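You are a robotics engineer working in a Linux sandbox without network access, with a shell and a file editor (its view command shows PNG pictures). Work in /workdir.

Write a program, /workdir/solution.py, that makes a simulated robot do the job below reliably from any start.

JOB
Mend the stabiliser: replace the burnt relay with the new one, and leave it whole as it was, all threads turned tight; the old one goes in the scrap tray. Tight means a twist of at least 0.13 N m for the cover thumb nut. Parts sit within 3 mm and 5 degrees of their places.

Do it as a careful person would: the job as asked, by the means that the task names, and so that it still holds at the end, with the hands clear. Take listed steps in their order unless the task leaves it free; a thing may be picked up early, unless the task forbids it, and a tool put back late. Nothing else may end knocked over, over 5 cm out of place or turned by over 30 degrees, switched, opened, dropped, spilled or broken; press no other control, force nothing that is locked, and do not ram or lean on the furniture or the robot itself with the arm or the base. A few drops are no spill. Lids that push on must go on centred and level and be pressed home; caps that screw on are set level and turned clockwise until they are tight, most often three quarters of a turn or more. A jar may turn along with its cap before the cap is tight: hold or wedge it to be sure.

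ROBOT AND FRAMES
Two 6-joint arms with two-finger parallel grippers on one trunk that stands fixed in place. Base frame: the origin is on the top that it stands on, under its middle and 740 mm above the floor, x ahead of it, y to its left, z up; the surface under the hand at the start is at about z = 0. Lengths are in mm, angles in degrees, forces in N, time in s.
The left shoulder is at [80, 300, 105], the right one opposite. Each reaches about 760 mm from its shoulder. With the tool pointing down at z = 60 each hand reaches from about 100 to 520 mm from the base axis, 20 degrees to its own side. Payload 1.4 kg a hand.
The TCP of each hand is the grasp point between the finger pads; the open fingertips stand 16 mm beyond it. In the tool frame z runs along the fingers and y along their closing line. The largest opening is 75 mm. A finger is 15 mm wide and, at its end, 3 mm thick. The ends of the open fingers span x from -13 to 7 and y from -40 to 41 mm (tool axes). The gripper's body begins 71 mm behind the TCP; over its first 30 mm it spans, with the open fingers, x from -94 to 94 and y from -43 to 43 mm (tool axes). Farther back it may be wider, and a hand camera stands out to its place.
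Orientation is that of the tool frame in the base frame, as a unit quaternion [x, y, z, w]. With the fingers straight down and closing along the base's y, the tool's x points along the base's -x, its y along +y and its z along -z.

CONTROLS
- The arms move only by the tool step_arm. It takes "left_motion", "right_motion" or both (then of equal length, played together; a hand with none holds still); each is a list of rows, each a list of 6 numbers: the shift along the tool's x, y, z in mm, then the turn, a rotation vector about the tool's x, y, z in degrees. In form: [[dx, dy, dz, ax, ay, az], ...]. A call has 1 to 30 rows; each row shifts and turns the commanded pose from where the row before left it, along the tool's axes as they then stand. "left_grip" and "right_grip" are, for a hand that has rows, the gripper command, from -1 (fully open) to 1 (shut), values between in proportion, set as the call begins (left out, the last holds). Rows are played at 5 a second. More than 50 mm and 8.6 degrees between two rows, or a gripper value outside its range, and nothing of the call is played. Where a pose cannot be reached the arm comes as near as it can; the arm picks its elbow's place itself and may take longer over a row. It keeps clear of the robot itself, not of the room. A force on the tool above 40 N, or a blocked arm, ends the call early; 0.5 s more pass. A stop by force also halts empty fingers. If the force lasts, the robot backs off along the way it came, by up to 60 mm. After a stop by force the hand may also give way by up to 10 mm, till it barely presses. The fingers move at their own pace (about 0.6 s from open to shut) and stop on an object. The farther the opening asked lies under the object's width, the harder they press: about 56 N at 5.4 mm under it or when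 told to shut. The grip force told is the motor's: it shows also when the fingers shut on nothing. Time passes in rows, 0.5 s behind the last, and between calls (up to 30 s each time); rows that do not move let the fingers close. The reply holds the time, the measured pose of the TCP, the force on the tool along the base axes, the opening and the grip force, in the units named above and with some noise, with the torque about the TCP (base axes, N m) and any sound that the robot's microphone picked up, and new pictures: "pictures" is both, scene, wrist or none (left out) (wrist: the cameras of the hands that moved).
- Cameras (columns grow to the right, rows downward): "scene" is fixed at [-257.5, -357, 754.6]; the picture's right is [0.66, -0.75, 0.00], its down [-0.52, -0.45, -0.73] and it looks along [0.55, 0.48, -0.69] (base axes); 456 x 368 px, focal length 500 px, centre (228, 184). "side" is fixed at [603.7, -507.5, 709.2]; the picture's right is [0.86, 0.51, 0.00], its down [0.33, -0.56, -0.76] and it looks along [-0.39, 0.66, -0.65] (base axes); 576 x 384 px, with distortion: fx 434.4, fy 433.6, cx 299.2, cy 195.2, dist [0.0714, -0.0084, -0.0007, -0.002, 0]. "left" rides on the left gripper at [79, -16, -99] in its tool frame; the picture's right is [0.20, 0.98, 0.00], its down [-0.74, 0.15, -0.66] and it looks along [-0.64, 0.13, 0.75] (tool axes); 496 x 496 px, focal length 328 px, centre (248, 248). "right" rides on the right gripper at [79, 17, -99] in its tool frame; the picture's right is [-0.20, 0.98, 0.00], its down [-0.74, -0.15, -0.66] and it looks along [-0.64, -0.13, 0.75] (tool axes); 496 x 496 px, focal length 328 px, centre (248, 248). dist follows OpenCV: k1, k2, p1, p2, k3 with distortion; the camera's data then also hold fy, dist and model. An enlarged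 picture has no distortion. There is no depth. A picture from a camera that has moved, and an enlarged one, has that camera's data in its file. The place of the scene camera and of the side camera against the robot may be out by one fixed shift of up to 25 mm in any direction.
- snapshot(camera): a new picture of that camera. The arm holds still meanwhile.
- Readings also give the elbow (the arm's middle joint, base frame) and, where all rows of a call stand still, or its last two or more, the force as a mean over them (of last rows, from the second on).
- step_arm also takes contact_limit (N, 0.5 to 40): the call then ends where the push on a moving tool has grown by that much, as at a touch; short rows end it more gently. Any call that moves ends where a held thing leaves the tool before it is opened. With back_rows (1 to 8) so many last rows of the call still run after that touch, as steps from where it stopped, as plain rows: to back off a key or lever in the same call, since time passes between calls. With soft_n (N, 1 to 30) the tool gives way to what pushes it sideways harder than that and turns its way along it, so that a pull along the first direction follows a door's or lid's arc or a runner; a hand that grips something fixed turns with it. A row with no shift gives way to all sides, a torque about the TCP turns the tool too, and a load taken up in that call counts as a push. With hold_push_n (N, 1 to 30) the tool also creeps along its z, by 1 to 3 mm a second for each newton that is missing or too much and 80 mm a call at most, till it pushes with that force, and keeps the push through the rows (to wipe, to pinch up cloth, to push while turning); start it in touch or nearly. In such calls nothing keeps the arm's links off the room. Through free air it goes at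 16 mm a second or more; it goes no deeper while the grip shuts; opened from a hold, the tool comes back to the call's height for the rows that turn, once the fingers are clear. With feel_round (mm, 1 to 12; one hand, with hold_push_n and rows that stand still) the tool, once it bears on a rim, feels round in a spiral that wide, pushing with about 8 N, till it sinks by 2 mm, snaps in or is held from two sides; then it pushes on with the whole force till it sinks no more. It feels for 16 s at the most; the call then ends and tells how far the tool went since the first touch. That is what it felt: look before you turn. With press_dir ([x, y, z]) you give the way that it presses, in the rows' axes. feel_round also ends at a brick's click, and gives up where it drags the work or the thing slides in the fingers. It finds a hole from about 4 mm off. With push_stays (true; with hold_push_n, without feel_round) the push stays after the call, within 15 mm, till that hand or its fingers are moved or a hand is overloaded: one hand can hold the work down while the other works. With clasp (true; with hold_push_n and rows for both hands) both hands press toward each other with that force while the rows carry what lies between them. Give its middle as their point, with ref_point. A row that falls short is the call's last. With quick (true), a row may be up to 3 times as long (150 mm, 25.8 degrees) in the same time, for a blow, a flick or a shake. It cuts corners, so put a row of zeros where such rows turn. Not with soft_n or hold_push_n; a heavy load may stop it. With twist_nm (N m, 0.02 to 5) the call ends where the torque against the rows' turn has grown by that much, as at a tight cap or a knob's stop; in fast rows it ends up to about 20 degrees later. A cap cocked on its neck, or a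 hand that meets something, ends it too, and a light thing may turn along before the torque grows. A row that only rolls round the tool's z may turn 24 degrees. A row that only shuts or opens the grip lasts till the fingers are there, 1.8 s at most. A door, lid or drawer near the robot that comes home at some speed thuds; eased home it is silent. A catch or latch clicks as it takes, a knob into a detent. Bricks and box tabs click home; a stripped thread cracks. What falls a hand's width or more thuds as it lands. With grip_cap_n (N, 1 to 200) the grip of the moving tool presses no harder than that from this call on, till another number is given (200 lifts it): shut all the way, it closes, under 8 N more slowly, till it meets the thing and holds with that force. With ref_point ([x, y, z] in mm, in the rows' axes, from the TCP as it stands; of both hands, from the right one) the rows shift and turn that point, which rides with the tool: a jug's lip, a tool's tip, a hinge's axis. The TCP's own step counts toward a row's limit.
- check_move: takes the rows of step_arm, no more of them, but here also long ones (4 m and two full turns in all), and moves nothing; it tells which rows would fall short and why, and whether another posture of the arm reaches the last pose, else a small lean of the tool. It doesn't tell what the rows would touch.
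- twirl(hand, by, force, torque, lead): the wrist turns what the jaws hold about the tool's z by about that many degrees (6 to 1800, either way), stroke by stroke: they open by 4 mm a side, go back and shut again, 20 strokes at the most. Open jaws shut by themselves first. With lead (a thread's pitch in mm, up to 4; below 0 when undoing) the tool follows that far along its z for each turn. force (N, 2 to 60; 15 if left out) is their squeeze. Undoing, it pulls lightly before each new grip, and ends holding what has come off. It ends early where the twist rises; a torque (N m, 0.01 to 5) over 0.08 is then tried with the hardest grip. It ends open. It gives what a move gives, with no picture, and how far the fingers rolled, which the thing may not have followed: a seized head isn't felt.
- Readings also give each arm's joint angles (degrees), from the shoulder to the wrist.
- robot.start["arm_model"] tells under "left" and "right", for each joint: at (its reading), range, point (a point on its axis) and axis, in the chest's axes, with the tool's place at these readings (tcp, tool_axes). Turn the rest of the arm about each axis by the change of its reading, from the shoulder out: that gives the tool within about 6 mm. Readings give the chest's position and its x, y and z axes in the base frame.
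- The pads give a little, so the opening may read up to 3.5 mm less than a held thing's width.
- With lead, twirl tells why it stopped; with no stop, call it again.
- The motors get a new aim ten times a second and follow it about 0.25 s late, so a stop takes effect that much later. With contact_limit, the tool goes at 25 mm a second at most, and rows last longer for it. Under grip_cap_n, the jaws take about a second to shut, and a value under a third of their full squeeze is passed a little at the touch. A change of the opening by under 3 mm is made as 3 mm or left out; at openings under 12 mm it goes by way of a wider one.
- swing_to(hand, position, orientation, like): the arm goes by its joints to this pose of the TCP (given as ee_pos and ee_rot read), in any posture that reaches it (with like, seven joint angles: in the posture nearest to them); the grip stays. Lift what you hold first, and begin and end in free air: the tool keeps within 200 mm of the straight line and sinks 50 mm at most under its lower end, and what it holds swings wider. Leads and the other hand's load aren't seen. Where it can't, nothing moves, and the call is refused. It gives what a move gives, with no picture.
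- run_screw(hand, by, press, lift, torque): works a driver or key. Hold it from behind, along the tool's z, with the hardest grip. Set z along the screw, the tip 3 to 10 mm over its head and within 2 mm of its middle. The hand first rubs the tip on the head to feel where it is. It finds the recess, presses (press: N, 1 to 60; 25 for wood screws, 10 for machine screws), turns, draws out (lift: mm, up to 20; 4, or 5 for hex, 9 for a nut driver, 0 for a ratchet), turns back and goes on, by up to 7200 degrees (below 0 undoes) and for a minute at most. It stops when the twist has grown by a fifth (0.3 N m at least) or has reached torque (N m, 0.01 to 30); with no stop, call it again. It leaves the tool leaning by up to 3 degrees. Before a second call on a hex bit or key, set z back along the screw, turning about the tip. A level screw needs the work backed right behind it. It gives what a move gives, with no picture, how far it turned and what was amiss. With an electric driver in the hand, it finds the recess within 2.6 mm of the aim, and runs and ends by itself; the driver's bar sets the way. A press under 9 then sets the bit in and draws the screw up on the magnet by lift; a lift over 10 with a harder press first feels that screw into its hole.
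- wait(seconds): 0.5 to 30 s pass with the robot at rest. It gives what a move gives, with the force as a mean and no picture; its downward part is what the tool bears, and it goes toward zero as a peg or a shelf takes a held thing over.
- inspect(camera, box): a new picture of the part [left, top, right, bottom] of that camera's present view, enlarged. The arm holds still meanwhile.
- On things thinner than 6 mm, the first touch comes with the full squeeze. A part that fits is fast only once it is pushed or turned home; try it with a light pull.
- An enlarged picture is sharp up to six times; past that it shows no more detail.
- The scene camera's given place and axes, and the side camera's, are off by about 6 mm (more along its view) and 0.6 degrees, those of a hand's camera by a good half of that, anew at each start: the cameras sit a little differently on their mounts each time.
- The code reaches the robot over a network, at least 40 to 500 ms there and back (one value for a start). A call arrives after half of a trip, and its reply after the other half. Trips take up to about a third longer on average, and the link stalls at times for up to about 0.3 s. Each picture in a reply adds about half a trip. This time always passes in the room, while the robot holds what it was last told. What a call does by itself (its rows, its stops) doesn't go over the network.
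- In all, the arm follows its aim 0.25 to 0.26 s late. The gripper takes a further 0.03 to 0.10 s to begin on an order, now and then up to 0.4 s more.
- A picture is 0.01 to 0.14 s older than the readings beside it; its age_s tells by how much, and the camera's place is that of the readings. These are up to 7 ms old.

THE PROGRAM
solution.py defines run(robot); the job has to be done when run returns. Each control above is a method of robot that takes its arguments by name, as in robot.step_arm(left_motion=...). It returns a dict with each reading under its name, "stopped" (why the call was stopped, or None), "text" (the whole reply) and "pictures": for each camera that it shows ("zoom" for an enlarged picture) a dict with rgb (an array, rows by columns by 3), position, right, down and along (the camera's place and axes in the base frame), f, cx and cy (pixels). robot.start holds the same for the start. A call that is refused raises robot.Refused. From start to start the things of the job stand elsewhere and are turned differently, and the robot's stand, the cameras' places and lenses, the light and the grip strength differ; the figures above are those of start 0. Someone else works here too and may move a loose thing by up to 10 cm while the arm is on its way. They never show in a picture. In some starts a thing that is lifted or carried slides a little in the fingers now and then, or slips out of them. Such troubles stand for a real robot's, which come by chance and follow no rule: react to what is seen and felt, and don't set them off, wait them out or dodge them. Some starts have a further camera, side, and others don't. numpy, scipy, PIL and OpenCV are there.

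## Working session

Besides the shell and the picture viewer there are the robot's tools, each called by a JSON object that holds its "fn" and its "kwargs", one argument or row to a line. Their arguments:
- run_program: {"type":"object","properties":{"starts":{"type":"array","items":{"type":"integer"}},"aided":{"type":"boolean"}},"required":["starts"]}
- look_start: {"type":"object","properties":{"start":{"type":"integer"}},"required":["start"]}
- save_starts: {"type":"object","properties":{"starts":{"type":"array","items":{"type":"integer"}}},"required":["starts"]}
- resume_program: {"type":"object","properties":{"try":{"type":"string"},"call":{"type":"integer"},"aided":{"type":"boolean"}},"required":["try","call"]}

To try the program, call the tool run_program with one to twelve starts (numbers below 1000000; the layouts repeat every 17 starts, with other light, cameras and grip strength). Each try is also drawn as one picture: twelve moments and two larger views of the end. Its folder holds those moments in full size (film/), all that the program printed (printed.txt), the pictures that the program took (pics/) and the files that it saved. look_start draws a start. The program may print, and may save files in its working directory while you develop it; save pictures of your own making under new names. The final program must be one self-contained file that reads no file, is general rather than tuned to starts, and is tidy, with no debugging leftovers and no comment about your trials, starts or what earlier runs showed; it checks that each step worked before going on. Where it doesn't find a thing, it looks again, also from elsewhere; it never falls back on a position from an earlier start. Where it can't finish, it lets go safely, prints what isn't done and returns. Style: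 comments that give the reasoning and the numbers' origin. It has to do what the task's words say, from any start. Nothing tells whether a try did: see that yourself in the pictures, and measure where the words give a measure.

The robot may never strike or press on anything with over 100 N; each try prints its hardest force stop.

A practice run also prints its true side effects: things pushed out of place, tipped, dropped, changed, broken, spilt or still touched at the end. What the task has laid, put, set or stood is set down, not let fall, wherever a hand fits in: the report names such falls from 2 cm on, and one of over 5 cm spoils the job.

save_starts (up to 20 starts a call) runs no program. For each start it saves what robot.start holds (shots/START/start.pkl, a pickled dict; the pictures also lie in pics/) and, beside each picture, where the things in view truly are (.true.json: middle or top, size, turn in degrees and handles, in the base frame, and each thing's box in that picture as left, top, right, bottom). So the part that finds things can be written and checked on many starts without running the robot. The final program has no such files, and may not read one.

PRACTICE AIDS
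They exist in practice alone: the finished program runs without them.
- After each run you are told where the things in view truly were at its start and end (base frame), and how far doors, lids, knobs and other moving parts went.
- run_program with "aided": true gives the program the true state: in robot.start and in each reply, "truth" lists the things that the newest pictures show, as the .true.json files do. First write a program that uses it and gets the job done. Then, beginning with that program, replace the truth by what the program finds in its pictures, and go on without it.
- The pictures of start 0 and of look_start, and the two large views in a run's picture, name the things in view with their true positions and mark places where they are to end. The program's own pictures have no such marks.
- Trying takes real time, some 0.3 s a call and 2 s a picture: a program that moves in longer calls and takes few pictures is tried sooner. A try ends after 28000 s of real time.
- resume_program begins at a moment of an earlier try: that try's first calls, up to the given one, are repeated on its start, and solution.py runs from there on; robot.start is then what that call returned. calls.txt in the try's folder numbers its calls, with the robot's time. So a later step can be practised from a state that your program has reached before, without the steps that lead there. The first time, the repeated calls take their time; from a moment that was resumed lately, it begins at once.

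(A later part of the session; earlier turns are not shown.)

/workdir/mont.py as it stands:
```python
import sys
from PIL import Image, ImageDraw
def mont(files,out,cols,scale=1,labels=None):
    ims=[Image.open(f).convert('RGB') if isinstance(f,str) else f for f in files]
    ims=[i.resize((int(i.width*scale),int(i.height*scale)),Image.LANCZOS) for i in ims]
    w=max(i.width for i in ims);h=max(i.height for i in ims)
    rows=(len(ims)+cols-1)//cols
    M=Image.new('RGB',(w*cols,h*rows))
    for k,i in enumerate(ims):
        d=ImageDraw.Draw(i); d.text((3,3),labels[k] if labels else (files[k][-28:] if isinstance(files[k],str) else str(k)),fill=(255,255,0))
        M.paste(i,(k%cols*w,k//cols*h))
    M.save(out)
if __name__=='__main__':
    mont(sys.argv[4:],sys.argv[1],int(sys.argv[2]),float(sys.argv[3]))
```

```bash
cd /workdir && grep -n "== 8" runs/062_start150/log.txt; awk '/== 8/{f=1} /== 9/{f=0} f' runs/062_start150/log.txt | cut -c1-190 | head -120
```

```text
106:== 8 plug the new relay in call 350 t 512.6 real 528
== 8 plug the new relay in call 350 t 512.6 real 528
   [186] plug/examine/study new relay 0.78 150 [-0.3  0.6  0.1  0.3 -0.1  0. ]
   [202] identify left new relay [313.2 214.4   0. ] 0.78 150 [313.  214.2  17.5] 90
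   [203] plug/examine/study/confirm new relay 0.8 150 [-0.1  0.7  0.   0.2  0.1 -0. ]
  move new relay left b50 [-0.  -3.8 32.2] [222.8 210.3  24. ]
   [204] plug/fetch/pick/confirm new relay 0.02 140 [ 0.   1.4  3.2  0.2 -0.7  0.1]
Trouble: the new relay doesn't show in its place. @plug/fetch/pick/confirm
   [220] identify scene new relay [316. 312.   0.] 0.86 106 [310.4 306.6  17.5] 90
   [221] recover/find_again/find/study new relay 0.9 150 [-0.6  0.6  0.1  0.2  0.3  0.1]
   [237] identify left new relay [310.4 306.6   0. ] 0.9 150 [310.1 306.   17.5] 90
   [238] recover/find_again/find/study/confirm new relay 0.88 150 [-0.7  0.4  0.   0.2  0.3  0.1]
  found new relay 538.6 [310.1 306.   17.5] 153 truth ([318.0, 302.0, 18.0], 154.0, 90)
   [239] plug/examine/study new relay 0.9 150 [-0.1  0.7 -0.1  0.2  0.1  0.1]
   [255] identify left new relay [310.1 306.    0. ] 0.89 151 [310.1 305.9  17.5] 90
   [256] plug/examine/study/confirm new relay 0.91 150 [-0.1  0.6 -0.1  0.2  0.1  0.1]
  move new relay left b50 [-0.  -3.8 32.2] [222.8 210.3  24. ]
   [257] plug/fetch/pick/confirm new relay 0.9 138 [ 2.5 -0.5  1.3  0.1 -0.9 -0.1]
   lower plug/fetch/pick (1.5, 6) [-0.   0.1  0.1] [ 0.2 -0.6  0.3] [0.5 0.7 2.5]
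   [258] plug/fetch/pick/confirm new relay 0.95 130 [-1.  -0.  -0.4 -0.   0.4  0.1]
   [259] etch/leave/stand_up/insert/carry_over/check_hold new relay 0.98 81 [ 0.  -0.2 -1.1 -0.1  0.1  0.1]
   [260] etch/leave/stand_up/insert/carry_over/check_hold new relay 0.95 83 [ 0.2  3.7 -3.4  4.1  0.2  0.3]
   [261] plug/fetch/leave/stand_up/insert/confirm holder 1.0 21 [ 0.8  2.   0.   0.  -0.   0.5]
DROP new relay plug/fetch/leave/stand_up/insert/move [222.1 210.8  79. ]
   [262] plug/fetch/leave/stand_up/insert/check_hold new relay 0.12 81 [-0.2 -0.3 -0.1  0.1 -0.1  0.1]
   [263] plug/fetch/leave/stand_up/insert/check_hold new relay 0.67 86 [ -0.5  -6.7 -16.8  -8.9  -0.4   0.5]
   [264] plug/fetch/leave/stand_up/insert/confirm holder 1.0 28 [ 1.9  0.2 -0.2  0.  -0.1 -0.1]
   lower ug/fetch/leave/stand_up/insert (6.5, 4, 14) [ 0.5 -0.7 -0.2] [-0.5 -0.7 12.4] [ 1.5 -0.1  3.3]
   [265] plug/fetch/leave/stand_up/insert/check_hold new relay 0.72 86 [ 0.1 -0.2 -0.2 -0.3 -0.2  0.5]
   [266] plug/fetch/leave/stand_up/insert/check_hold new relay 0.91 91 [  0.9   7.2 -10.1   3.2  -0.1   0.5]
   [267] plug/fetch/leave/stand_up/insert/confirm holder 1.0 23 [ 3.4 -3.   0.  -0.1 -0.1  0.9]
   lower ug/fetch/leave/stand_up/insert (6.5, 4, 14) [-0.1 -0.4  0.1] [0.5 0.2 6.4] [-0.5  0.3  0. ]
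   lower plug/fetch/leave/stand_up (-3, 4, 3) [ 0.4 -0.7 -0.1] [-1.  -0.3  1.6] [2.4 0.8 0.4]
   [268] plug/fetch/leave/examine/read_key/study/confirm new relay 0.87 135 [ 0.6 -0.6  1.2  0.1 -0.1  0.1]
   key 0.70   key 0.25   key 0.29   key 0.28 -> new relay 136 ([227.0, 207.0, 40.0], 46.0, 0)
  move new relay right b20 [-1.7  0.  33.7] None
   [269] plug/fetch/pick/confirm new relay 0.86 105 [ 0.1  1.1  0.4  0.3 -0.1 -0.2]
   lower plug/fetch/pick (1.5, 6) [ 0.3 -0.2 -0.2] [-0.3 -1.3 -0.4] [-2.8 -5.8 -2.2]
   [270] plug/fetch/pick/confirm new relay 0.59 118 [-1.9  0.4  0.1 -0.  -0.1 -1.2]
   [271] plug/insert/carry_over/check_hold new relay 0.34 80 [-0.6 -0.   0.   0.2  0.8 -0.1]
   [272] plug/insert/carry_over/check_hold new relay 0.81 82 [-3.5  0.3 -7.5  0.2  9.4 -0.1]
   [273] plug/insert/confirm chassis 0.92 212 [ 2.1 -0.6  0.   0.2 -0.2 -0.1]
   [274] plug/insert/check_hold new relay 0.86 82 [ 0.  -0.  -0.1 -0.  -0.  -0. ]
   [275] plug/insert/check_hold new relay 0.92 82 [ 0.  -0.  -0.2 -0.  -0.  -0. ]
   [276] plug/insert/confirm chassis 0.87 191 [-0.5  1.1  0.4  0.2 -0.2  0.1]
   lower plug/insert (6.5, 12, 14) [ 0.7 -1.6  0.2] [ 0.9 -1.3 11.3] [-0.3 -3.1  0.1]
   [277] plug/insert/check_hold new relay 0.88 82 [ 0.   0.  -0.   0.1 -0.  -0. ]
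   [278] plug/insert/check_hold new relay 0.9 82 [ 0.   0.  -0.   0.1 -0.  -0. ]
   [279] plug/insert/confirm chassis 0.89 193 [-0.6  0.5  1.   0.2 -0.2  0.2]
   lower plug/insert (6.5, 12, 14) [ 1.5 -1.6  0.6] [ 0.4 -3.4 10.6] [-0.3 -1.7  1.4]
   [280] plug/insert/check_hold new relay 0.87 82 [ 0.   0.   0.   0.1 -0.  -0. ]
   [281] plug/insert/check_hold new relay 0.86 82 [ 0.   0.   0.   0.1 -0.  -0. ]
   [282] plug/insert/confirm chassis 0.91 191 [ 0.6 -0.8  0.6  0.2 -0.2 -0.1]
   lower plug/insert (6.5, 12, 14) [ 1.9 -2.4 -0.2] [-4.7 -5.  11.3] [-0.7 -3.2 -0.1]
   [283] plug/insert/check_hold new relay 0.89 82 [ 0. -0.  0. -0.  0.  0.]
   [284] plug/insert/check_hold new relay 0.88 82 [ 0. -0.  0. -0.  0.  0.]
   [285] plug/insert/confirm chassis 0.88 197 [-0.5  0.9  0.8  0.2 -0.2  0.1]
   lower plug/insert (6.5, 12, 14) [ 1.5 -2.   0.1] [-1.  -0.5  8.8] [ 0.5 -2.1  0.4]
   [286] plug/insert/check_hold new relay 0.93 82 [ 0.   0.1  0.   0.1 -0.  -0. ]
   [287] plug/insert/check_hold new relay 0.93 82 [ 0.   0.1  0.   0.1 -0.  -0. ]
   [288] plug/insert/confirm chassis 0.88 192 [-0.3 -0.1  0.6  0.1 -0.1  0. ]
   lower plug/insert (6.5, 12, 14) [ 0.6 -2.7  0.4] [-1.9 -1.4  9.3] [-0.6 -4.5 -0.8]
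   [289] plug/insert/check_hold new relay 0.95 82 [ 0. -0.  0. -0.  0. -0.]
   [290] plug/insert/check_hold new relay 0.94 82 [ 0. -0.  0. -0.  0. -0.]
   [291] plug/insert/confirm chassis 0.9 196 [ 0.4 -0.2  0.6  0.2 -0.2 -0. ]
   lower plug/insert (6.5, 12, 14) [ 1.1 -1.3  0.2] [ 0.5 -2.3 11.4] [ 0.3 -2.6  0.1]
   [292] plug/insert/check_hold new relay 0.96 82 [ 0.   0.1  0.   0.1 -0.  -0. ]
   [293] plug/insert/check_hold new relay 0.96 82 [ 0.   0.1  0.   0.1 -0.   0. ]
   [294] plug/insert/confirm chassis 0.89 195 [-0.3  0.2  0.5  0.1 -0.2  0. ]
   lower plug/insert (6.5, 12, 14) [ 1.7 -1.5 -0.4] [-2.  -2.  10.6] [-1.6 -2.8 -0.4]
   [295] plug/insert/check_hold new relay 0.96 82 [ 0. -0.  0. -0.  0.  0.]
   [296] plug/insert/check_hold new relay 0.93 82 [ 0. -0.  0. -0.  0.  0.]
   [297] plug/insert/confirm chassis 0.89 194 [ 1.7 -0.9  0.6  0.2 -0.2 -0.3]
   lower plug/insert (6.5, 12, 14) [ 1.1 -2.6  0.4] [-2.5 -3.9 11.6] [-1.4 -3.  -0.9]
   [298] plug/insert/check_hold new relay 0.94 82 [ 0. -0. -0. -0. -0. -0.]
   [299] plug/insert/check_hold new relay 0.95 82 [ 0. -0. -0. -0. -0. -0.]
   [300] plug/insert/confirm chassis 0.9 186 [-1.5  1.4  0.6  0.2 -0.2  0.3]
   lower plug/insert (6.5, 12, 14) [ 2.2 -2.3 -0.2] [-4.5 -4.8 11.7] [-0.7 -4.2 -0.5]
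   [301] plug/insert/check_hold new relay 0.96 82 [0.  0.1 0.  0.1 0.  0. ]
   [302] plug/insert/check_hold new relay 0.94 82 [0.  0.1 0.  0.1 0.  0. ]
   [303] plug/insert/confirm chassis 0.9 199 [-0.1  0.   0.6  0.2 -0.1 -0.1]
   lower plug/insert (6.5, 12, 14) [ 0.2 -1.3  0.6] [ 1.4 -1.3  9.3] [-4.4 -5.7  4.9]
   [304] plug/insert/check_hold new relay 0.98 82 [ 0.  -0.2  0.1 -0.2 -0.   0. ]
   [305] plug/insert/check_hold new relay 0.95 82 [ 0.  -0.2  0.1 -0.2  0.   0. ]
   [306] plug/insert/confirm chassis 0.88 193 [ 0.2  0.1  0.8  0.2 -0.2  0. ]
   lower plug/insert (6.5, 12, 14) [ 3.2 -2.7 -0.1] [-5.8 -7.4 11.3] [ 0.1 -2.4 -1.1]
   [307] plug/insert/check_hold new relay 1.0 82 [ 0.  0. -0.  0. -0.  0.]
   [308] plug/insert/check_hold new relay 1.0 82 [ 0.  0. -0.  0. -0.  0.]
   [309] plug/insert/confirm chassis 0.89 196 [ 0.3  0.1  0.7  0.2 -0.2  0. ]
   lower plug/insert (6.5, 12, 14) [ 2.5 -2.   0.2] [-2.3 -2.5  8.4] [ 0.1 -2.1 -0.4]
   [310] plug/insert/check_hold new relay 0.96 82 [ 0.  -0.1  0.  -0.1 -0.   0. ]
   [311] plug/insert/check_hold new relay 0.96 82 [ 0.  -0.1  0.1 -0.1  0.   0. ]
   [312] plug/insert/confirm chassis 0.9 196 [-0.1 -0.2  0.7  0.2 -0.2 -0. ]
   lower plug/insert (6.5, 12, 14) [ 1.1 -1.5  0. ] [-2.1 -3.6 11.3] [ 0.1 -3.  -0.7]
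   [313] plug/insert/check_hold new relay 0.99 82 [0.  0.1 0.  0.1 0.  0. ]
   [314] plug/insert/check_hold new relay 0.98 82 [0.  0.1 0.1 0.1 0.  0. ]
   [315] plug/insert/confirm chassis 0.88 190 [ 0.   0.4  0.6  0.2 -0.2  0. ]
   lower plug/insert (6.5, 12, 14) [ 1.9 -1.4  0.4] [-1.2 -7.6 11.6] [-0.8 -3.1 -0.2]
   [316] plug/insert/check_hold new relay 0.96 82 [ 0.  -0.2  0.  -0.2 -0.  -0. ]
   [317] plug/insert/check_hold new relay 0.96 82 [ 0.  -0.2  0.  -0.2 -0.  -0. ]
   [318] plug/insert/confirm chassis 0.86 206 [ 0.   0.1  0.8  0.2 -0.2  0. ]
   lower plug/insert (6.5, 12, 14) [ 0.2 -1.4  0.5] [ 1.7 -0.4  9.3] [-2.1 -5.4  2. ]
   [319] plug/insert/check_hold new relay 0.98 82 [ 0.   0.2  0.   0.2 -0.  -0. ]
   [320] plug/insert/check_hold new relay 0.98 82 [ 0.   0.2  0.   0.2 -0.  -0. ]
   [321] plug/insert/confirm chassis 0.88 192 [-0.3 -0.1  0.4  0.2 -0.2  0. ]
   lower plug/insert (6.5, 12, 14) [ 2.  -1.7  0.2] [-0.7 -4.5 11.9] [-0.8 -1.5  0.4]
   [322] plug/insert/check_hold new relay 1.0 82 [-0.   0.1  0.   0.1  0.   0. ]
   [323] plug/insert/check_hold new relay 1.0 82 [-0.   0.1  0.   0.1  0.   0. ]
   [324] plug/insert/confirm chassis 0.89 199 [ 1.5 -0.5  0.7  0.2 -0.2 -0.2]
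   lower plug/insert (6.5, 12, 14) [ 1.3 -2.   0.3] [-1.6 -1.9  9.3] [ 0.5 -2.6 -1. ]
   [325] plug/insert/check_hold new relay 0.96 82 [ 0.  -0.1  0.  -0.  -0.  -0. ]
   [326] plug/insert/check_hold new relay 0.96 82 [ 0.  -0.1  0.  -0.1 -0.  -0. ]
   [327] plug/insert/confirm chassis 0.89 194 [ 0.3 -0.2  0.4  0.2 -0.1 -0.1]
   lower plug/insert (6.5, 12, 14) [ 1.5 -2.   0.5] [-0.8 -5.9 12.2] [-1.1 -4.6 -0.3]
   [328] plug/insert/check_hold new relay 0.99 82 [ 0.  0.  0.  0. -0. -0.]
   [329] plug/insert/check_hold new relay 0.99 82 [ 0.  0.  0.  0. -0. -0.]
   [330] plug/insert/confirm chassis 0.87 190 [-0.9  1.2  0.8  0.2 -0.2  0.3]
   lower plug/insert (6.5, 12, 14) [ 1.5 -1.9  0.1] [-4.1 -3.1 10.6] [-0.1 -4.9 -1.2]
   [331] plug/insert/check_hold new relay 0.99 82 [ 0.  -0.2  0.  -0.2  0.  -0. ]
   [332] plug/insert/check_hold new relay 0.99 82 [ 0.  -0.1  0.  -0.2  0.  -0. ]
   [333] plug/insert/confirm chassis 0.86 204 [ 0.  -0.   0.8  0.2 -0.2 -0. ]
```

```bash
cd /workdir && awk '/== 8/{f=1} /== 9/{f=0} f' runs/062_start143/log.txt | cut -c1-190 | head -70; python3 dev.py 062_start143 472 473 474 477
```

```text
== 8 plug the new relay in call 406 t 609.6 real 641
   [223] plug/examine/study new relay 0.9 149 [ 0.  -0.2 -0.1  0.1 -0.  -0.2]
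   [239] identify left new relay [223.  228.1   0. ] 0.88 149 [223.1 228.   17.5] 90
   [240] plug/examine/study/confirm new relay 0.91 149 [ 0.1 -0.3 -0.1  0.  -0.  -0.2]
  move new relay left b100 [-0.  -4.9 28.1] [305.2 285.6  17.5]
   [241] plug/fetch/pick/confirm new relay 0.87 143 [ 1.   0.3 -0.4  0.2  0.2 -0.3]
   lower plug/fetch/pick (1.5, 6) [-0.2 -0.1  0.1] [0.1 0.2 1.1] [-0.4  0.3  1. ]
   [242] plug/fetch/pick/confirm new relay 0.91 132 [-0.2  0.1 -0.1  0.1 -0.2 -0.3]
   [243] plug/fetch/leave/set_down/carry_over/check_hold new relay 0.83 96 [ 0.1  0.1  0.4 -0.1 -0.2 -0.1]
   [244] plug/fetch/leave/set_down/carry_over/check_hold new relay 0.83 96 [ 0.1  0.1  0.4 -0.1 -0.2 -0.1]
DROP new relay plug/fetch/leave/set_down/move [302.5 308.   46.8]
Trouble: the new relay slipped out of the fingers. @plug/fetch/leave/w/set_down/move/follow/trace/play/play
   bear r/retreat/ease/_lean l [296.9 319.7  53.1] [-2.  -0.4  0. ] [0.  0.6 0.4] 0.0 [-0.9]
   [421] identify scene new relay [300. 320.   0.] 0.94 36 [293.5 308.6  17.5] 90
   [422] recover/find_again/find/study new relay 0.88 119 [ 2.5 -0.1 -1.1 -0.1  0.2 -0.6]
   [438] identify left new relay [293.5 308.6   0. ] 0.84 118 [296.1 307.1  17.5] 90
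   [439] recover/find_again/find/study/confirm new relay 0.91 119 [ 2.7  0.1 -1.2 -0.1  0.  -0.3]
  found new relay 663.9 [296.  307.1  17.5] 83 truth ([294.0, 298.0, 18.0], 83.0, 90)
   [440] plug/examine/study new relay 0.81 140 [-0.2  0.5  0.9 -0.1 -0.  -0.1]
   [456] identify left new relay [296.  307.1   0. ] 0.75 140 [296.  308.   17.5] 90
   [457] plug/examine/study/confirm new relay 0.79 140 [-0.1  0.7  0.9 -0.1 -0.  -0. ]
  move new relay left b60 [-0.  -4.3 31.5] [222.1 110.5  24. ]
   [458] plug/fetch/pick/confirm new relay 0.99 105 [ 0.1 -0.4  0.1 -0.  -0.3 -0.1]
   lower plug/fetch/pick (1.5, 6) [0.2 0.1 0.2] [0.1 0.  1. ] [-0.3 -0.1  1.1]
   [459] plug/fetch/pick/confirm new relay 0.94 88 [ 0.2 -0.4 -0.   0.1  0.2 -0.1]
   [460] etch/leave/stand_up/insert/carry_over/check_hold new relay 0.89 71 [ 0.  -0.1 -0.1  0.1 -0.1  0. ]
   [461] etch/leave/stand_up/insert/carry_over/check_hold new relay 0.84 69 [ 0.   1.  -0.4 -0.3 -0.2  0.1]
   [462] plug/fetch/leave/stand_up/insert/confirm holder 1.0 35 [ 1.4 -1.6 -0.4 -0.  -0.2  0.1]
   [463] plug/fetch/leave/stand_up/insert/check_hold new relay 0.78 71 [ 0.   0.1  0.   0.1 -0.   0.1]
   [464] plug/fetch/leave/stand_up/insert/check_hold new relay 0.82 69 [ 0.   0.1  0.4  2.  -0.   0.1]
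   [465] plug/fetch/leave/stand_up/insert/confirm holder 1.0 59 [ 0.4  0.1 -0.2  0.1 -0.2 -0.1]
   lower ug/fetch/leave/stand_up/insert (6.5, 4, 14) [1.  0.6 0.3] [ 1.3 -2.1 13.4] [ 1.3 -0.7  1.2]
   [466] plug/fetch/leave/stand_up/insert/check_hold new relay 0.77 71 [ 0.1 -0.4  0.1  0.2 -0.   0. ]
   [467] plug/fetch/leave/stand_up/insert/check_hold new relay 0.77 69 [ 0.  -0.   0.4  1.9  0.   0.1]
   [468] plug/fetch/leave/stand_up/insert/confirm holder 1.0 57 [-3.5  2.8 -0.3  0.  -0.2  0.2]
   lower ug/fetch/leave/stand_up/insert (6.5, 4, 14) [ 0.2 -0.   0.1] [ 0.3 -0.5  6.2] [0.1 0.8 1. ]
   lower plug/fetch/leave/stand_up (-3, 4, 3) [1.3 0.3 0.3] [-0.  -3.   1.2] [-2.5  0.2  1.6]
   [469] plug/fetch/leave/examine/read_key/study/confirm new relay 0.9 132 [-0.4  0.9  0.6  0.   0.3  0.1]
   key 0.70   key 0.18   key 0.31   key 0.38 -> new relay 165 ([220.0, 108.0, 40.0], 75.0, 0)
  move new relay right b20 [-1.7  0.  33.7] None
   [470] plug/fetch/pick/confirm new relay 0.88 141 [ 2.7 -1.2 -1.5 -0.3  0.3 -0.3]
   lower plug/fetch/pick (1.5, 6) [ 0.1 -0.3 -0.1] [-1.2 -0.2  0.5] [3.4 7.5 1.6]
   [471] plug/fetch/pick/confirm new relay 0.89 116 [-0.6 -0.4 -0.5 -0.3  0.5 -0.2]
   [472] plug/insert/carry_over/check_hold new relay 0.37 92 [ 0.2 -0.2  0.1 -0.1 -0.1  0.3]
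   [473] plug/insert/carry_over/check_hold new relay 0.43 75 [  3.   -0.1   6.9   0.  -10.9   0.1]
   [474] plug/insert/carry_over/check_hold new relay 0.42 92 [-7.4 -0.2 -7.8  0.  -7.7  0.3]
   [475] plug/insert/confirm chassis 0.78 150 [ 1.7  0.4  1.2  0.  -0.1 -0. ]
   [476] plug/insert/check_hold new relay 0.37 94 [ 0.4 -0.1 -0.4 -0.  -0.6  0.2]
   [477] plug/insert/check_hold new relay 0.47 87 [10.7 -0.1 -1.5 -0.  -9.2  0.2]
   [478] plug/insert/check_hold new relay 0.3 98 [ 28.3  -0.2 -22.3  -0.1 -12.    0.2]
   [479] plug/insert/confirm chassis 0.6 130 [-3.9  0.5 -3.7  0.4  0.5 -0.4]
   ! 775.6 stopped in row 1 (right hand): the force on the tool passed its limit at 41 N (the readings are from after the stop); th  plug/insert/lower
   lower plug/insert (6.5, 12, 14) [ 0.5 -4.  -0.4] [-5.5  3.9 45.8] [ 0.1 -2.7 -3.7]
   [480] plug/insert/check_hold new relay 0.38 94 [-0.2 -0.2 -0.4 -0.2  0.1  0.2]
   [481] plug/insert/check_hold new relay 0.41 88 [-0.6 -0.2 -3.5 -0.3 -3.6  0.4]
   [482] plug/insert/check_hold new relay 0.5 91 [ 11.1  -0.2 -15.1  -0.3 -11.6   0.4]
   [483] plug/insert/confirm chassis 0.58 134 [ 1.2 -1.8 -2.4  0.4  0.4 -0.4]
Trouble: the chassis doesn't show in its place. @plug/insert/confirm
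   bear r/retreat/ease/_lean r [ 231.2 -136.4  132.5] [-2.2 -2.4 23.9] [-1.9  4.1 -0.1] 33.9 [-0.6]
   bear r/retreat/ease/_lean r [ 231.4 -136.6  135.7] [-2.9 -2.4 13. ] [-0.5  2.6  0.2] 33.9 [-0.2]
   bear r/retreat/ease/_lean r [ 232.  -136.6  136.6] [-2.2 -1.   0.4] [-0.1  0.8 -0.8] 33.9 [-0.8]
   [500] identify scene chassis [ 220. -116.    0.] 0.97 319 [250.9 -88.3  23. ] 0
   [501] recover/find_again/find/study/confirm chassis 0.86 256 [ 0.  -1.3 -0.4  0.1  0.  -0.2]
  found chassis 808.3 [250.9 -89.6  23. ] 0 truth ([253.0, -90.0, 67.0], -90.0, 0)
   [502] side/leave/stand_up/insert/carry_over/check_hold new relay 0.42 91 [-0.1  0.1 -0.1  0.1  0.1  0. ]
   [503] side/leave/stand_up/insert/carry_over/check_hold new relay 0.46 99 [-11.1   0.    1.9   0.2  10.3   0.1]
   [504] side/leave/stand_up/insert/carry_over/check_hold new relay 0.94 128 [ -6.5   0.  -12.6   0.   -2.9  -0.1]
   [505] ty_hands/put_aside/leave/stand_up/insert/confirm holder 0.89 63 [-3.4 -4.  -2.2 -0.   0.1 -0.6]
   [506] hands/put_aside/leave/stand_up/insert/check_hold new relay 0.88 128 [ 0.1 -0.  -0.  -0.  -0.  -0.1]
   [507] hands/put_aside/leave/stand_up/insert/check_hold new relay 0.88 128 [ 0.1 -0.  -0.  -0.  -0.  -0.2]
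```

View /workdir/v/a.png

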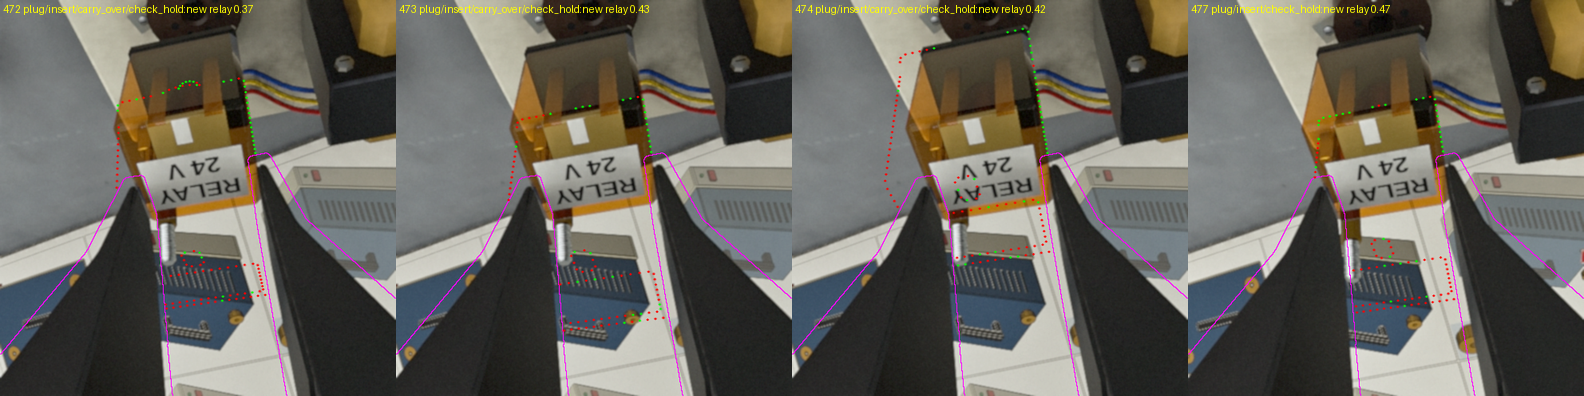

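```bash
cd /workdir && cat dev.py; cat src/b_vision.py
```

```text
import glob,pickle,sys
from PIL import Image
from mont import mont
exec(''.join(open(f).read() for f in sorted(glob.glob('/workdir/src/[a-y]_*.py'))))
np.set_printoptions(precision=2,suppress=True,linewidth=170)
def show(view,items,sc=1,gamma=.7):
    im=(255*(np.clip(view.rgb,0,255)/255.)**gamma).astype(np.uint8)
    im[(view.hidden>0)&(cv2.erode(view.hidden,np.ones((3,3)))==0)]=(255,0,255)
    if sc!=1: im=cv2.resize(im,None,fx=sc,fy=sc,interpolation=cv2.INTER_CUBIC)
    for shape,T in items:
        loc=inv(view.T)@T
        f=edge_profiles(view,loc,shape(inv(loc)[:3,3]),8)
        if f is None: continue
        off,tr=edge_offsets(f[0],f[1],1.5)
        for uv,o,t in zip(f[4],off,tr):
            col=(0,255,0) if t>0 and abs(o)<1.2 else (255,0,0)
            cv2.circle(im,tuple(int(x) for x in ((uv+.5)*sc-.5)*16),14,col,-1,cv2.LINE_AA,4)
    return Image.fromarray(im)
def load(r): return pickle.load(open(glob.glob(f'/workdir/runs/{r}*/log.pkl')[0],'rb'))
def keepmask(view,T,edges):
    X = carry(T, edges[:, :3]);uv = view.pixel(X)
    along = view.pixel(X + 0.01 * edges[:, 3:6] @ T[:3, :3].T) - uv
    return (X[:, 2] > 20) & view.shows(uv) & (np.linalg.norm(along, axis=1) * X[:, 2] > 0.002 * view.f)
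def refine(groups,D,sig,gates=(3,3,2,2,1.5,1.5,1.2,1.2),verbose=True):
    """groups: dicts(views=[(view,shape(eye,D))],T,cov,[T0]); D: dict of params; sig: dict of prior sigmas"""
    names=list(sig);D=dict(D);D0=dict(D);n=len(names)
    for g in groups: g.setdefault('T0',g['T'].copy())
    for gate in gates:
        S=np.diag([1/sig[k]**2 for k in names]);b=S@np.array([D0[k]-D[k] for k in names]);back=[];rs=[]
        for g in groups:
            Js,Ks,os,ws=[],[],[],[]
            for v,shape in g['views']:
                loc=inv(v.T)@g['T'];eye=inv(loc)[:3,3];E=shape(eye,D)
                f=edge_profiles(v,loc,E,int(max(10,3*gate)))
                if f is None: continue
                keep=keepmask(v,loc,E);off,tr=edge_offsets(f[0],f[1],gate);K=np.zeros((len(off),n))
                for i,k in enumerate(names):
                    for h in(.01,-.01):
                        E2=shape(eye,{**D,k:D[k]+h})
                        if E2.shape==E.shape:
                            d=((v.pixel(carry(loc,E2[keep,:3]))-f[4])*f[5]).sum(1)/h
                            if abs(d).max()<200:K[:,i]=d;break
                Js.append(f[2]);Ks.append(K);os.append(off);ws.append(f[3]*tr/(1+(off/(.5*gate))**2)**2)
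            if not Js: back.append(None);continue
            J,K,o,w=map(np.concatenate,(Js,Ks,os,ws));rs.append((w@o**2,w.sum()))
            P=np.linalg.inv(g['cov']);H=J.T@(w[:,None]*J)+P;C=J.T@(w[:,None]*K);r=J.T@(w*o)-P@unscrew(inv(g['T0'])@g['T'])
            Hi=np.linalg.inv(H);S+=K.T@(w[:,None]*K)-C.T@Hi@C;b+=K.T@(w*o)-C.T@Hi@r;back.append((Hi,C,r))
        d=np.linalg.solve(S,b)
        for k,x in zip(names,d):D[k]+=x
        for g,bk in zip(groups,back):
            if bk:g['T']=g['T']@screw(bk[0]@(bk[2]-bk[1]@d));g['post']=bk[0]
    rs=np.array(rs).sum(0);sd=np.sqrt(np.diag(np.linalg.inv(S)))
    if verbose:print('rms',round(np.sqrt(rs[0]/rs[1]),3),' '.join(f'{k}={D[k]:.2f}({s:.2f})' for k,s in zip(names,sd)))
    return D
def load(r):
    L=pickle.load(open(glob.glob(f'/workdir/runs/{r}*/log.pkl')[0],'rb'))
    for i,l in enumerate(L):
        if l['jpg'] is None:l['jpg']=L[i-1]['jpg']
    return L
def asview(l):
    v=View.__new__(View);v.rgb=cv2.imdecode(l['jpg'],1).astype(np.float32);v.h,v.w=v.rgb.shape[:2];v.f=l['f'];v.c=l['c'];v.T=l['T'].copy();v.tool=l['tool']
    v.hidden=np.unpackbits(l['hidden'])[:v.h*v.w].reshape(v.h,v.w).copy();return v
def shows(r,idx=None,cols=4,sc=.9,out='v/a.png'):
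    L=load(r);ims=[];lab=[]
    for i in (idx or range(len(L))):
        l=L[i];ims.append(show(asview(l),[(lambda e:l['edges'].astype(float),l['fit'])] if 'fit' in l else []));lab.append(f"{i} {l['tag'][-50:]} {l.get('quality',0):.2f}")
    mont(ims,out,cols,sc,lab)
if __name__=='__main__' and len(sys.argv)>2: shows(sys.argv[1],[int(x) for x in sys.argv[2:]],min(4,len(sys.argv)-2),.8 if len(sys.argv)>5 else 1)

# ------------------------------------------------------- pictures and edges

class View:
    """A picture with its pinhole camera; T takes camera axes to the base frame."""

    def __init__(self, picture):
        self.rgb = cv2.GaussianBlur(picture["rgb"].astype(np.float32), (0, 0), 0.6)
        self.h, self.w = self.rgb.shape[:2]
        self.f = picture["f"]
        # The given centre counts from the picture's corner, numpy from the first pixel's middle.
        self.c = np.array([picture["cx"], picture["cy"]]) - 0.5
        if picture.get("dist") is not None:
            K = np.array([[self.f, 0, self.c[0]], [0, picture.get("fy", self.f), self.c[1]], [0, 0, 1]])
            square = K.copy()
            square[1, 1] = self.f
            self.rgb = cv2.undistort(self.rgb, K, np.array(picture["dist"], float), None, square)
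        axes = np.array([picture["right"], picture["down"], picture["along"]], float).T
        self.T = pose(picture["position"], Rotation.from_matrix(axes).as_matrix())
        self.hidden = np.zeros((self.h, self.w), np.uint8)

    def pixel(self, Xc):
        return Xc[..., :2] / np.maximum(Xc[..., 2:], 1e-3) * self.f + self.c

    def project(self, X):
        return self.pixel(carry(inv(self.T), X))

    def shows(self, uv, margin=2):
        u, v = uv[..., 0], uv[..., 1]
        ok = (u > margin) & (v > margin) & (u < self.w - 1 - margin) & (v < self.h - 1 - margin)
        return ok & (self.hidden[np.clip(v, 0, self.h - 1).astype(int), np.clip(u, 0, self.w - 1).astype(int)] == 0)

    def hide(self, X):
        """Marks what lies within the outline of the points X, or within a third of a degree of it."""
        outline = cv2.convexHull(np.int32(np.clip(self.project(X), -5000, 5000)))
        cv2.fillConvexPoly(self.hidden, outline, 1)
        cv2.polylines(self.hidden, [outline], True, 1, 2 * int(self.f / 164) + 1)

    def colour(self, uv):
        uv = np.asarray(uv, np.float32)
        flat = uv.reshape(-1, uv.shape[-2], 2) if uv.ndim > 2 else uv.reshape(-1, 1, 2)
        out = cv2.remap(self.rgb, flat[..., 0], flat[..., 1], cv2.INTER_LINEAR, borderMode=cv2.BORDER_REPLICATE)
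        return out.reshape(uv.shape[:-1] + (3,))


# What an edge's inner side has more of than its outer side, as weights on the logarithms of red,
# green and blue. Ratios of colours don't change with the light's strength or the camera's cast.
ANY = (0.0, 0.0, 0.0)
BLUE = (-0.9, 0.0, 0.9)
YELLOW = (0.7, 0.2, -0.9)
RED = (1.2, -1.2, 0.0)
DARK = (-0.4, -0.4, -0.4)
LIGHT = (0.4, 0.4, 0.4)
WHITE = (-0.3, 0.0, 1.0)


def edge(points, tangents, inward, cue=ANY, weight=1.0):
    """Edge samples as rows: place, direction, a way to the inner side, colour cue, weight."""
    n = len(points)
    columns = [points, unit(tangents), unit(inward), cue]
    return np.c_[tuple(np.broadcast_to(c, (n, 3)) for c in columns) + (np.full(n, weight),)]


def line(a, b, inward=EZ, cue=ANY, weight=1.0, step=4.0):
    a, b = np.asarray(a, float), np.asarray(b, float)
    n = max(2, int(norm(b - a) / step))
    return edge(a + np.outer((np.arange(n) + 0.5) / n, b - a), b - a, inward, cue, weight)


def frame(low, high, z, cue, step):
    """A level rectangle."""
    points = vector(*np.array([low, (high[0], low[1]), high, (low[0], high[1])]).T, z)
    return np.vstack([line(a, b, np.cross(EZ, b - a), cue, 1, step) for a, b in zip(points, np.roll(points, -1, 0))])


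def ring(centre, radius, cue=ANY, weight=1.0, n=24):
    """A level circle."""
    out = bearing(np.arange(n) * 360 / n)
    return edge(centre + radius * out, np.cross(EZ, out), -out, cue, weight)


def rod(eye, centre, radius, low, high, cue=ANY, weight=1.0, step=3.0):
    """The two outlines of an upright cylinder."""
    gap = np.r_[eye[:2] - centre[:2], 0]
    angle = np.degrees(np.arccos(min(1.0, radius / max(norm(gap), 1e-6))))
    sides = [bearing(heading(gap) + s * angle) for s in (-1, 1)]
    foot = np.r_[centre[:2], 0]
    return np.vstack([line(foot + radius * s + low * EZ, foot + radius * s + high * EZ, -s, cue, weight, step)
                      for s in sides])


def block(eye, low, high, cue, step):
    """The edges of a box that show from eye: outlines with the cue, and creases, which are
    fainter, with none and with less weight."""
    corner = np.array([low, high], float)
    faces = [(a, s) for a in range(3) for s in (0, 1)]
    seen = {(a, s): (eye[a] - corner[s, a]) * (2 * s - 1) > 0 for a, s in faces}
    rows = [np.zeros((0, 13))]
    for f in faces:
        for g in faces:
            if f[0] < g[0] and (seen[f] or seen[g]):
                ends = corner.copy()
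                ends[:, f[0]], ends[:, g[0]] = corner[f[1], f[0]], corner[g[1], g[0]]
                inward = np.eye(3)[f[0]] * (1 - 2 * f[1]) + np.eye(3)[g[0]] * (1 - 2 * g[1])
                rows.append(line(*ends, inward, *(ANY, 0.4) if seen[f] == seen[g] else (cue, 1), step))
    return np.vstack(rows)


def drum(centre, radius, low, high):
    """Points around both ends of an upright cylinder."""
    angle, z = grid(np.arange(0, 360, 10), (low, high))
    return centre + radius * bearing(angle) + vector(z=z)


def outline(eye, points, cue=ANY, weight=1.0, step=4.0):
    """The outline, as seen from eye, of the convex body that has these corners."""
    middle = points.mean(0)
    flat = (points - eye) @ np.linalg.svd((middle - eye)[None])[2].T
    loop = points[cv2.convexHull(np.float32(1000 * flat[:, 1:] / flat[:, :1]), returnPoints=False).ravel()]
    sides = np.roll(loop, -1, 0) - loop
    run = np.r_[0, np.cumsum(norm(sides, axis=1))]
    at = np.arange(step / 2, run[-1], step)
    k = np.searchsorted(run, at) - 1
    samples = loop[k] + unit(sides[k]) * (at - run[k])[:, None]
    return edge(samples, sides[k], middle - samples, cue, weight)


def blocked(points, eye, boxes):
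    """Which of the points have one of the boxes (low, high) in their line of sight."""
    d = eye - points[:, None]
    d = np.where(abs(d) < 1e-9, 1e-9, d)
    low, high = np.array(boxes, float).transpose(1, 0, 2)
    a, b = (low + 0.2 - points[:, None]) / d, (high - 0.2 - points[:, None]) / d
    enter, leave = np.minimum(a, b).max(2), np.maximum(a, b).min(2)
    return ((enter < leave) & (leave > 0) & (enter < 1)).any(1)


def unhidden(edges, eye, *boxes):
    return edges[~blocked(edges[:, :3], eye, boxes)]


def apart(edges, eye, *boxes):
    """The samples that have none of the boxes before them or behind them."""
    edges = unhidden(edges, eye, *boxes)
    return unhidden(edges, 2 * edges[:, None, :3] - eye, *boxes)


def edge_profiles(view, T, edges, reach):
    """For an object at T in camera axes: how much each sample's surroundings look like its edge,
    up to reach pixels to either side, and how the sample moves with a screw of the object."""
    X = carry(T, edges[:, :3])
    uv = view.pixel(X)
    along = view.pixel(X + 0.01 * edges[:, 3:6] @ T[:3, :3].T) - uv
    # An edge that runs away from the camera counts for as much of its length as shows.
    shown = np.minimum(norm(along, axis=1) * X[:, 2] / (0.01 * view.f), 1)
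    keep = (X[:, 2] > 20) & view.shows(uv) & (shown > 0.2)
    edges, X, uv, along, shown = edges[keep], X[keep], uv[keep], unit(along[keep]), shown[keep]
    if not len(edges):
        return None
    normal = along[:, ::-1] * [1, -1]
    inward = view.pixel(X + 0.01 * edges[:, 6:9] @ T[:3, :3].T) - uv
    normal *= np.where((normal * inward).sum(1) < 0, -1, 1)[:, None]
    at = uv[:, None] + np.arange(-reach - 1, reach + 2)[None, :, None] * normal[:, None]
    strip = sum(view.colour(at + k * along[:, None]) for k in (-1.5, 0, 1.5)) / 3
    slope = (strip[:, 2:] - strip[:, :-2]) / 2
    # Adding 12 grey levels keeps the grain of dark parts from counting as contrast.
    contrast = slope / (ndimage.uniform_filter1d(strip, 7, axis=1)[:, 1:-1] + 12)
    cue = edges[:, None, 9:12]
    score = np.where(cue.any(2), (contrast * cue).sum(2), np.sqrt((contrast ** 2).mean(2)))
    score = np.maximum(score, 0) * view.shows(at[:, 1:-1], 1)
    g = np.c_[normal, -(normal * X[:, :2]).sum(1) / X[:, 2]] * (view.f / X[:, 2:]) @ T[:3, :3]
    J = np.c_[g, np.cross(edges[:, :3], g) * np.pi / 180]
    return score, norm(slope, axis=2), J, edges[:, 12] * shown, uv, normal


def edge_offsets(score, steep, gate):
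    """The best edge near each sample: its offset in pixels and how far it can be trusted."""
    n, width = score.shape
    rows, offsets = np.arange(n), np.arange(width) - width // 2
    strength = score / (score + 0.05)
    peak = np.zeros_like(score, bool)
    peak[:, 2:-2] = (score[:, 2:-2] >= score[:, 1:-3]) & (score[:, 2:-2] > score[:, 3:-1])
    merit = peak * strength * np.exp(-0.5 * (offsets / gate) ** 2)
    k = np.clip(merit.argmax(1), 2, width - 3)
    trust = np.where((merit.max(1) > 0) & (score[rows, k] > 0.012), strength[rows, k], 0.0)
    # The place comes from the plain slope, which doesn't lean to the darker side as contrast does.
    k = k - 1 + np.stack([steep[rows, k + i] for i in (-1, 0, 1)], 1).argmax(1)
    a, b, c = (steep[rows, k + i] for i in (-1, 0, 1))
    return offsets[k] + np.clip(0.5 * (a - c) / np.minimum(a - 2 * b + c, -1e-6), -0.7, 0.7), trust


class Fit:
    """An object's pose T, the weight of its edge samples that are in sight (count), the share of
    that which was found (quality), and the covariance of a screw applied in the object's own axes."""

    def __init__(self, T, count=0.0, quality=0.0, cov=None):
        self.T, self.count, self.quality, self.cov = T, count, quality, cov
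        # A few samples may well lie on other things' edges, and a third of many do so by chance.
        self.merit = quality * min(1.0, count / 35) ** 0.5
        self.evidence = count * (quality - 0.35)


def fit_edges(views, shape, T, spread, search=True):
    """Moves the pose T until the edges shape(eye) lie on edges in the views.
    spread holds the pose's uncertainty: six standard deviations, or their covariance."""
    spread = np.asarray(spread, float)
    cov = np.diag(spread ** 2) if spread.ndim == 1 else spread
    root = np.linalg.cholesky(cov + 1e-8 * np.eye(6))
    start = T

    def gather(reach):
        parts = []
        for view in views:
            local = inv(view.T) @ T
            parts.append(edge_profiles(view, local, shape(inv(local)[:3, 3]), reach))
        parts = [p for p in parts if p is not None]
        return [np.concatenate(c) for c in zip(*parts)] if parts else None

    found = gather(6)
    if found is None:
        return Fit(T)
    if search:
        # The offsets are nearly linear in the screw, so thousands of poses can be scored by
        # looking up profiles taken once. The profiles get sharper as the swarm contracts.
        rng = np.random.default_rng(0)
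        reach = int(np.clip(3 * np.median(norm(found[2] @ root, axis=1)) + 6, 8, 110))
        score, _, J, weight = gather(reach)[:4]
        strength, A, rows = score / (score + 0.05), J @ root, np.arange(len(J))[:, None]
        swarm = rng.normal(size=(3000, 6)) * 1.2
        for blur in np.geomspace(max(reach / 9, 1.5), 1.0, 9):
            ramp = np.exp(-0.5 * (np.arange(-int(3 * blur), int(3 * blur) + 1) / blur) ** 2)
            near = np.exp(ndimage.grey_dilation(np.log(strength + 1e-3), structure=np.log(ramp)[None]))
            near[:, [0, -1]] = 0.15
            index = np.clip(np.rint(A @ swarm.T) + reach, 0, 2 * reach).astype(int)
            merit = weight @ near[rows, index] / weight.sum() - 0.003 * (swarm ** 2).sum(1)
            elite = swarm[np.argsort(-merit)[:40]]
            jitter = np.linalg.cholesky(inv(A.T @ A / len(A) / (0.55 * blur) ** 2 + 4 * np.eye(6)))
            swarm = np.vstack([elite, np.repeat(elite, 30, 0) + rng.normal(size=(1200, 6)) @ jitter.T])
        T = T @ screw(root @ elite[0])
    for gate in (4.0, 3.0, 2.0, 1.5, 1.5):
        found = gather(10)
        if found is None:
            return Fit(T)
        score, steep, J, weight = found[:4]
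        offset, trust = edge_offsets(score, steep, gate)
        prior, step = inv(root @ root.T), np.zeros(6)
        for _ in range(5):
            # Neighbouring samples err alike, so each counts as if it were good to 1 pixel only.
            w = weight * trust / (1 + ((offset - J @ step) / (0.4 * gate)) ** 2) ** 2
            H = J.T @ (w[:, None] * J) + prior
            step = np.linalg.solve(H, J.T @ (w * offset) - prior @ unscrew(inv(start) @ T))
        T = T @ screw(step)
    # A sample counts as found within 1.2 pixels, or within the 0.4 mm that the shapes are good to.
    good = (trust > 0) & (abs(offset - J @ step) < np.maximum(1.2, 0.4 * norm(J[:, :3], axis=1)))
    return Fit(T, weight.sum(), weight[good].sum() / weight.sum(), inv(H))
```

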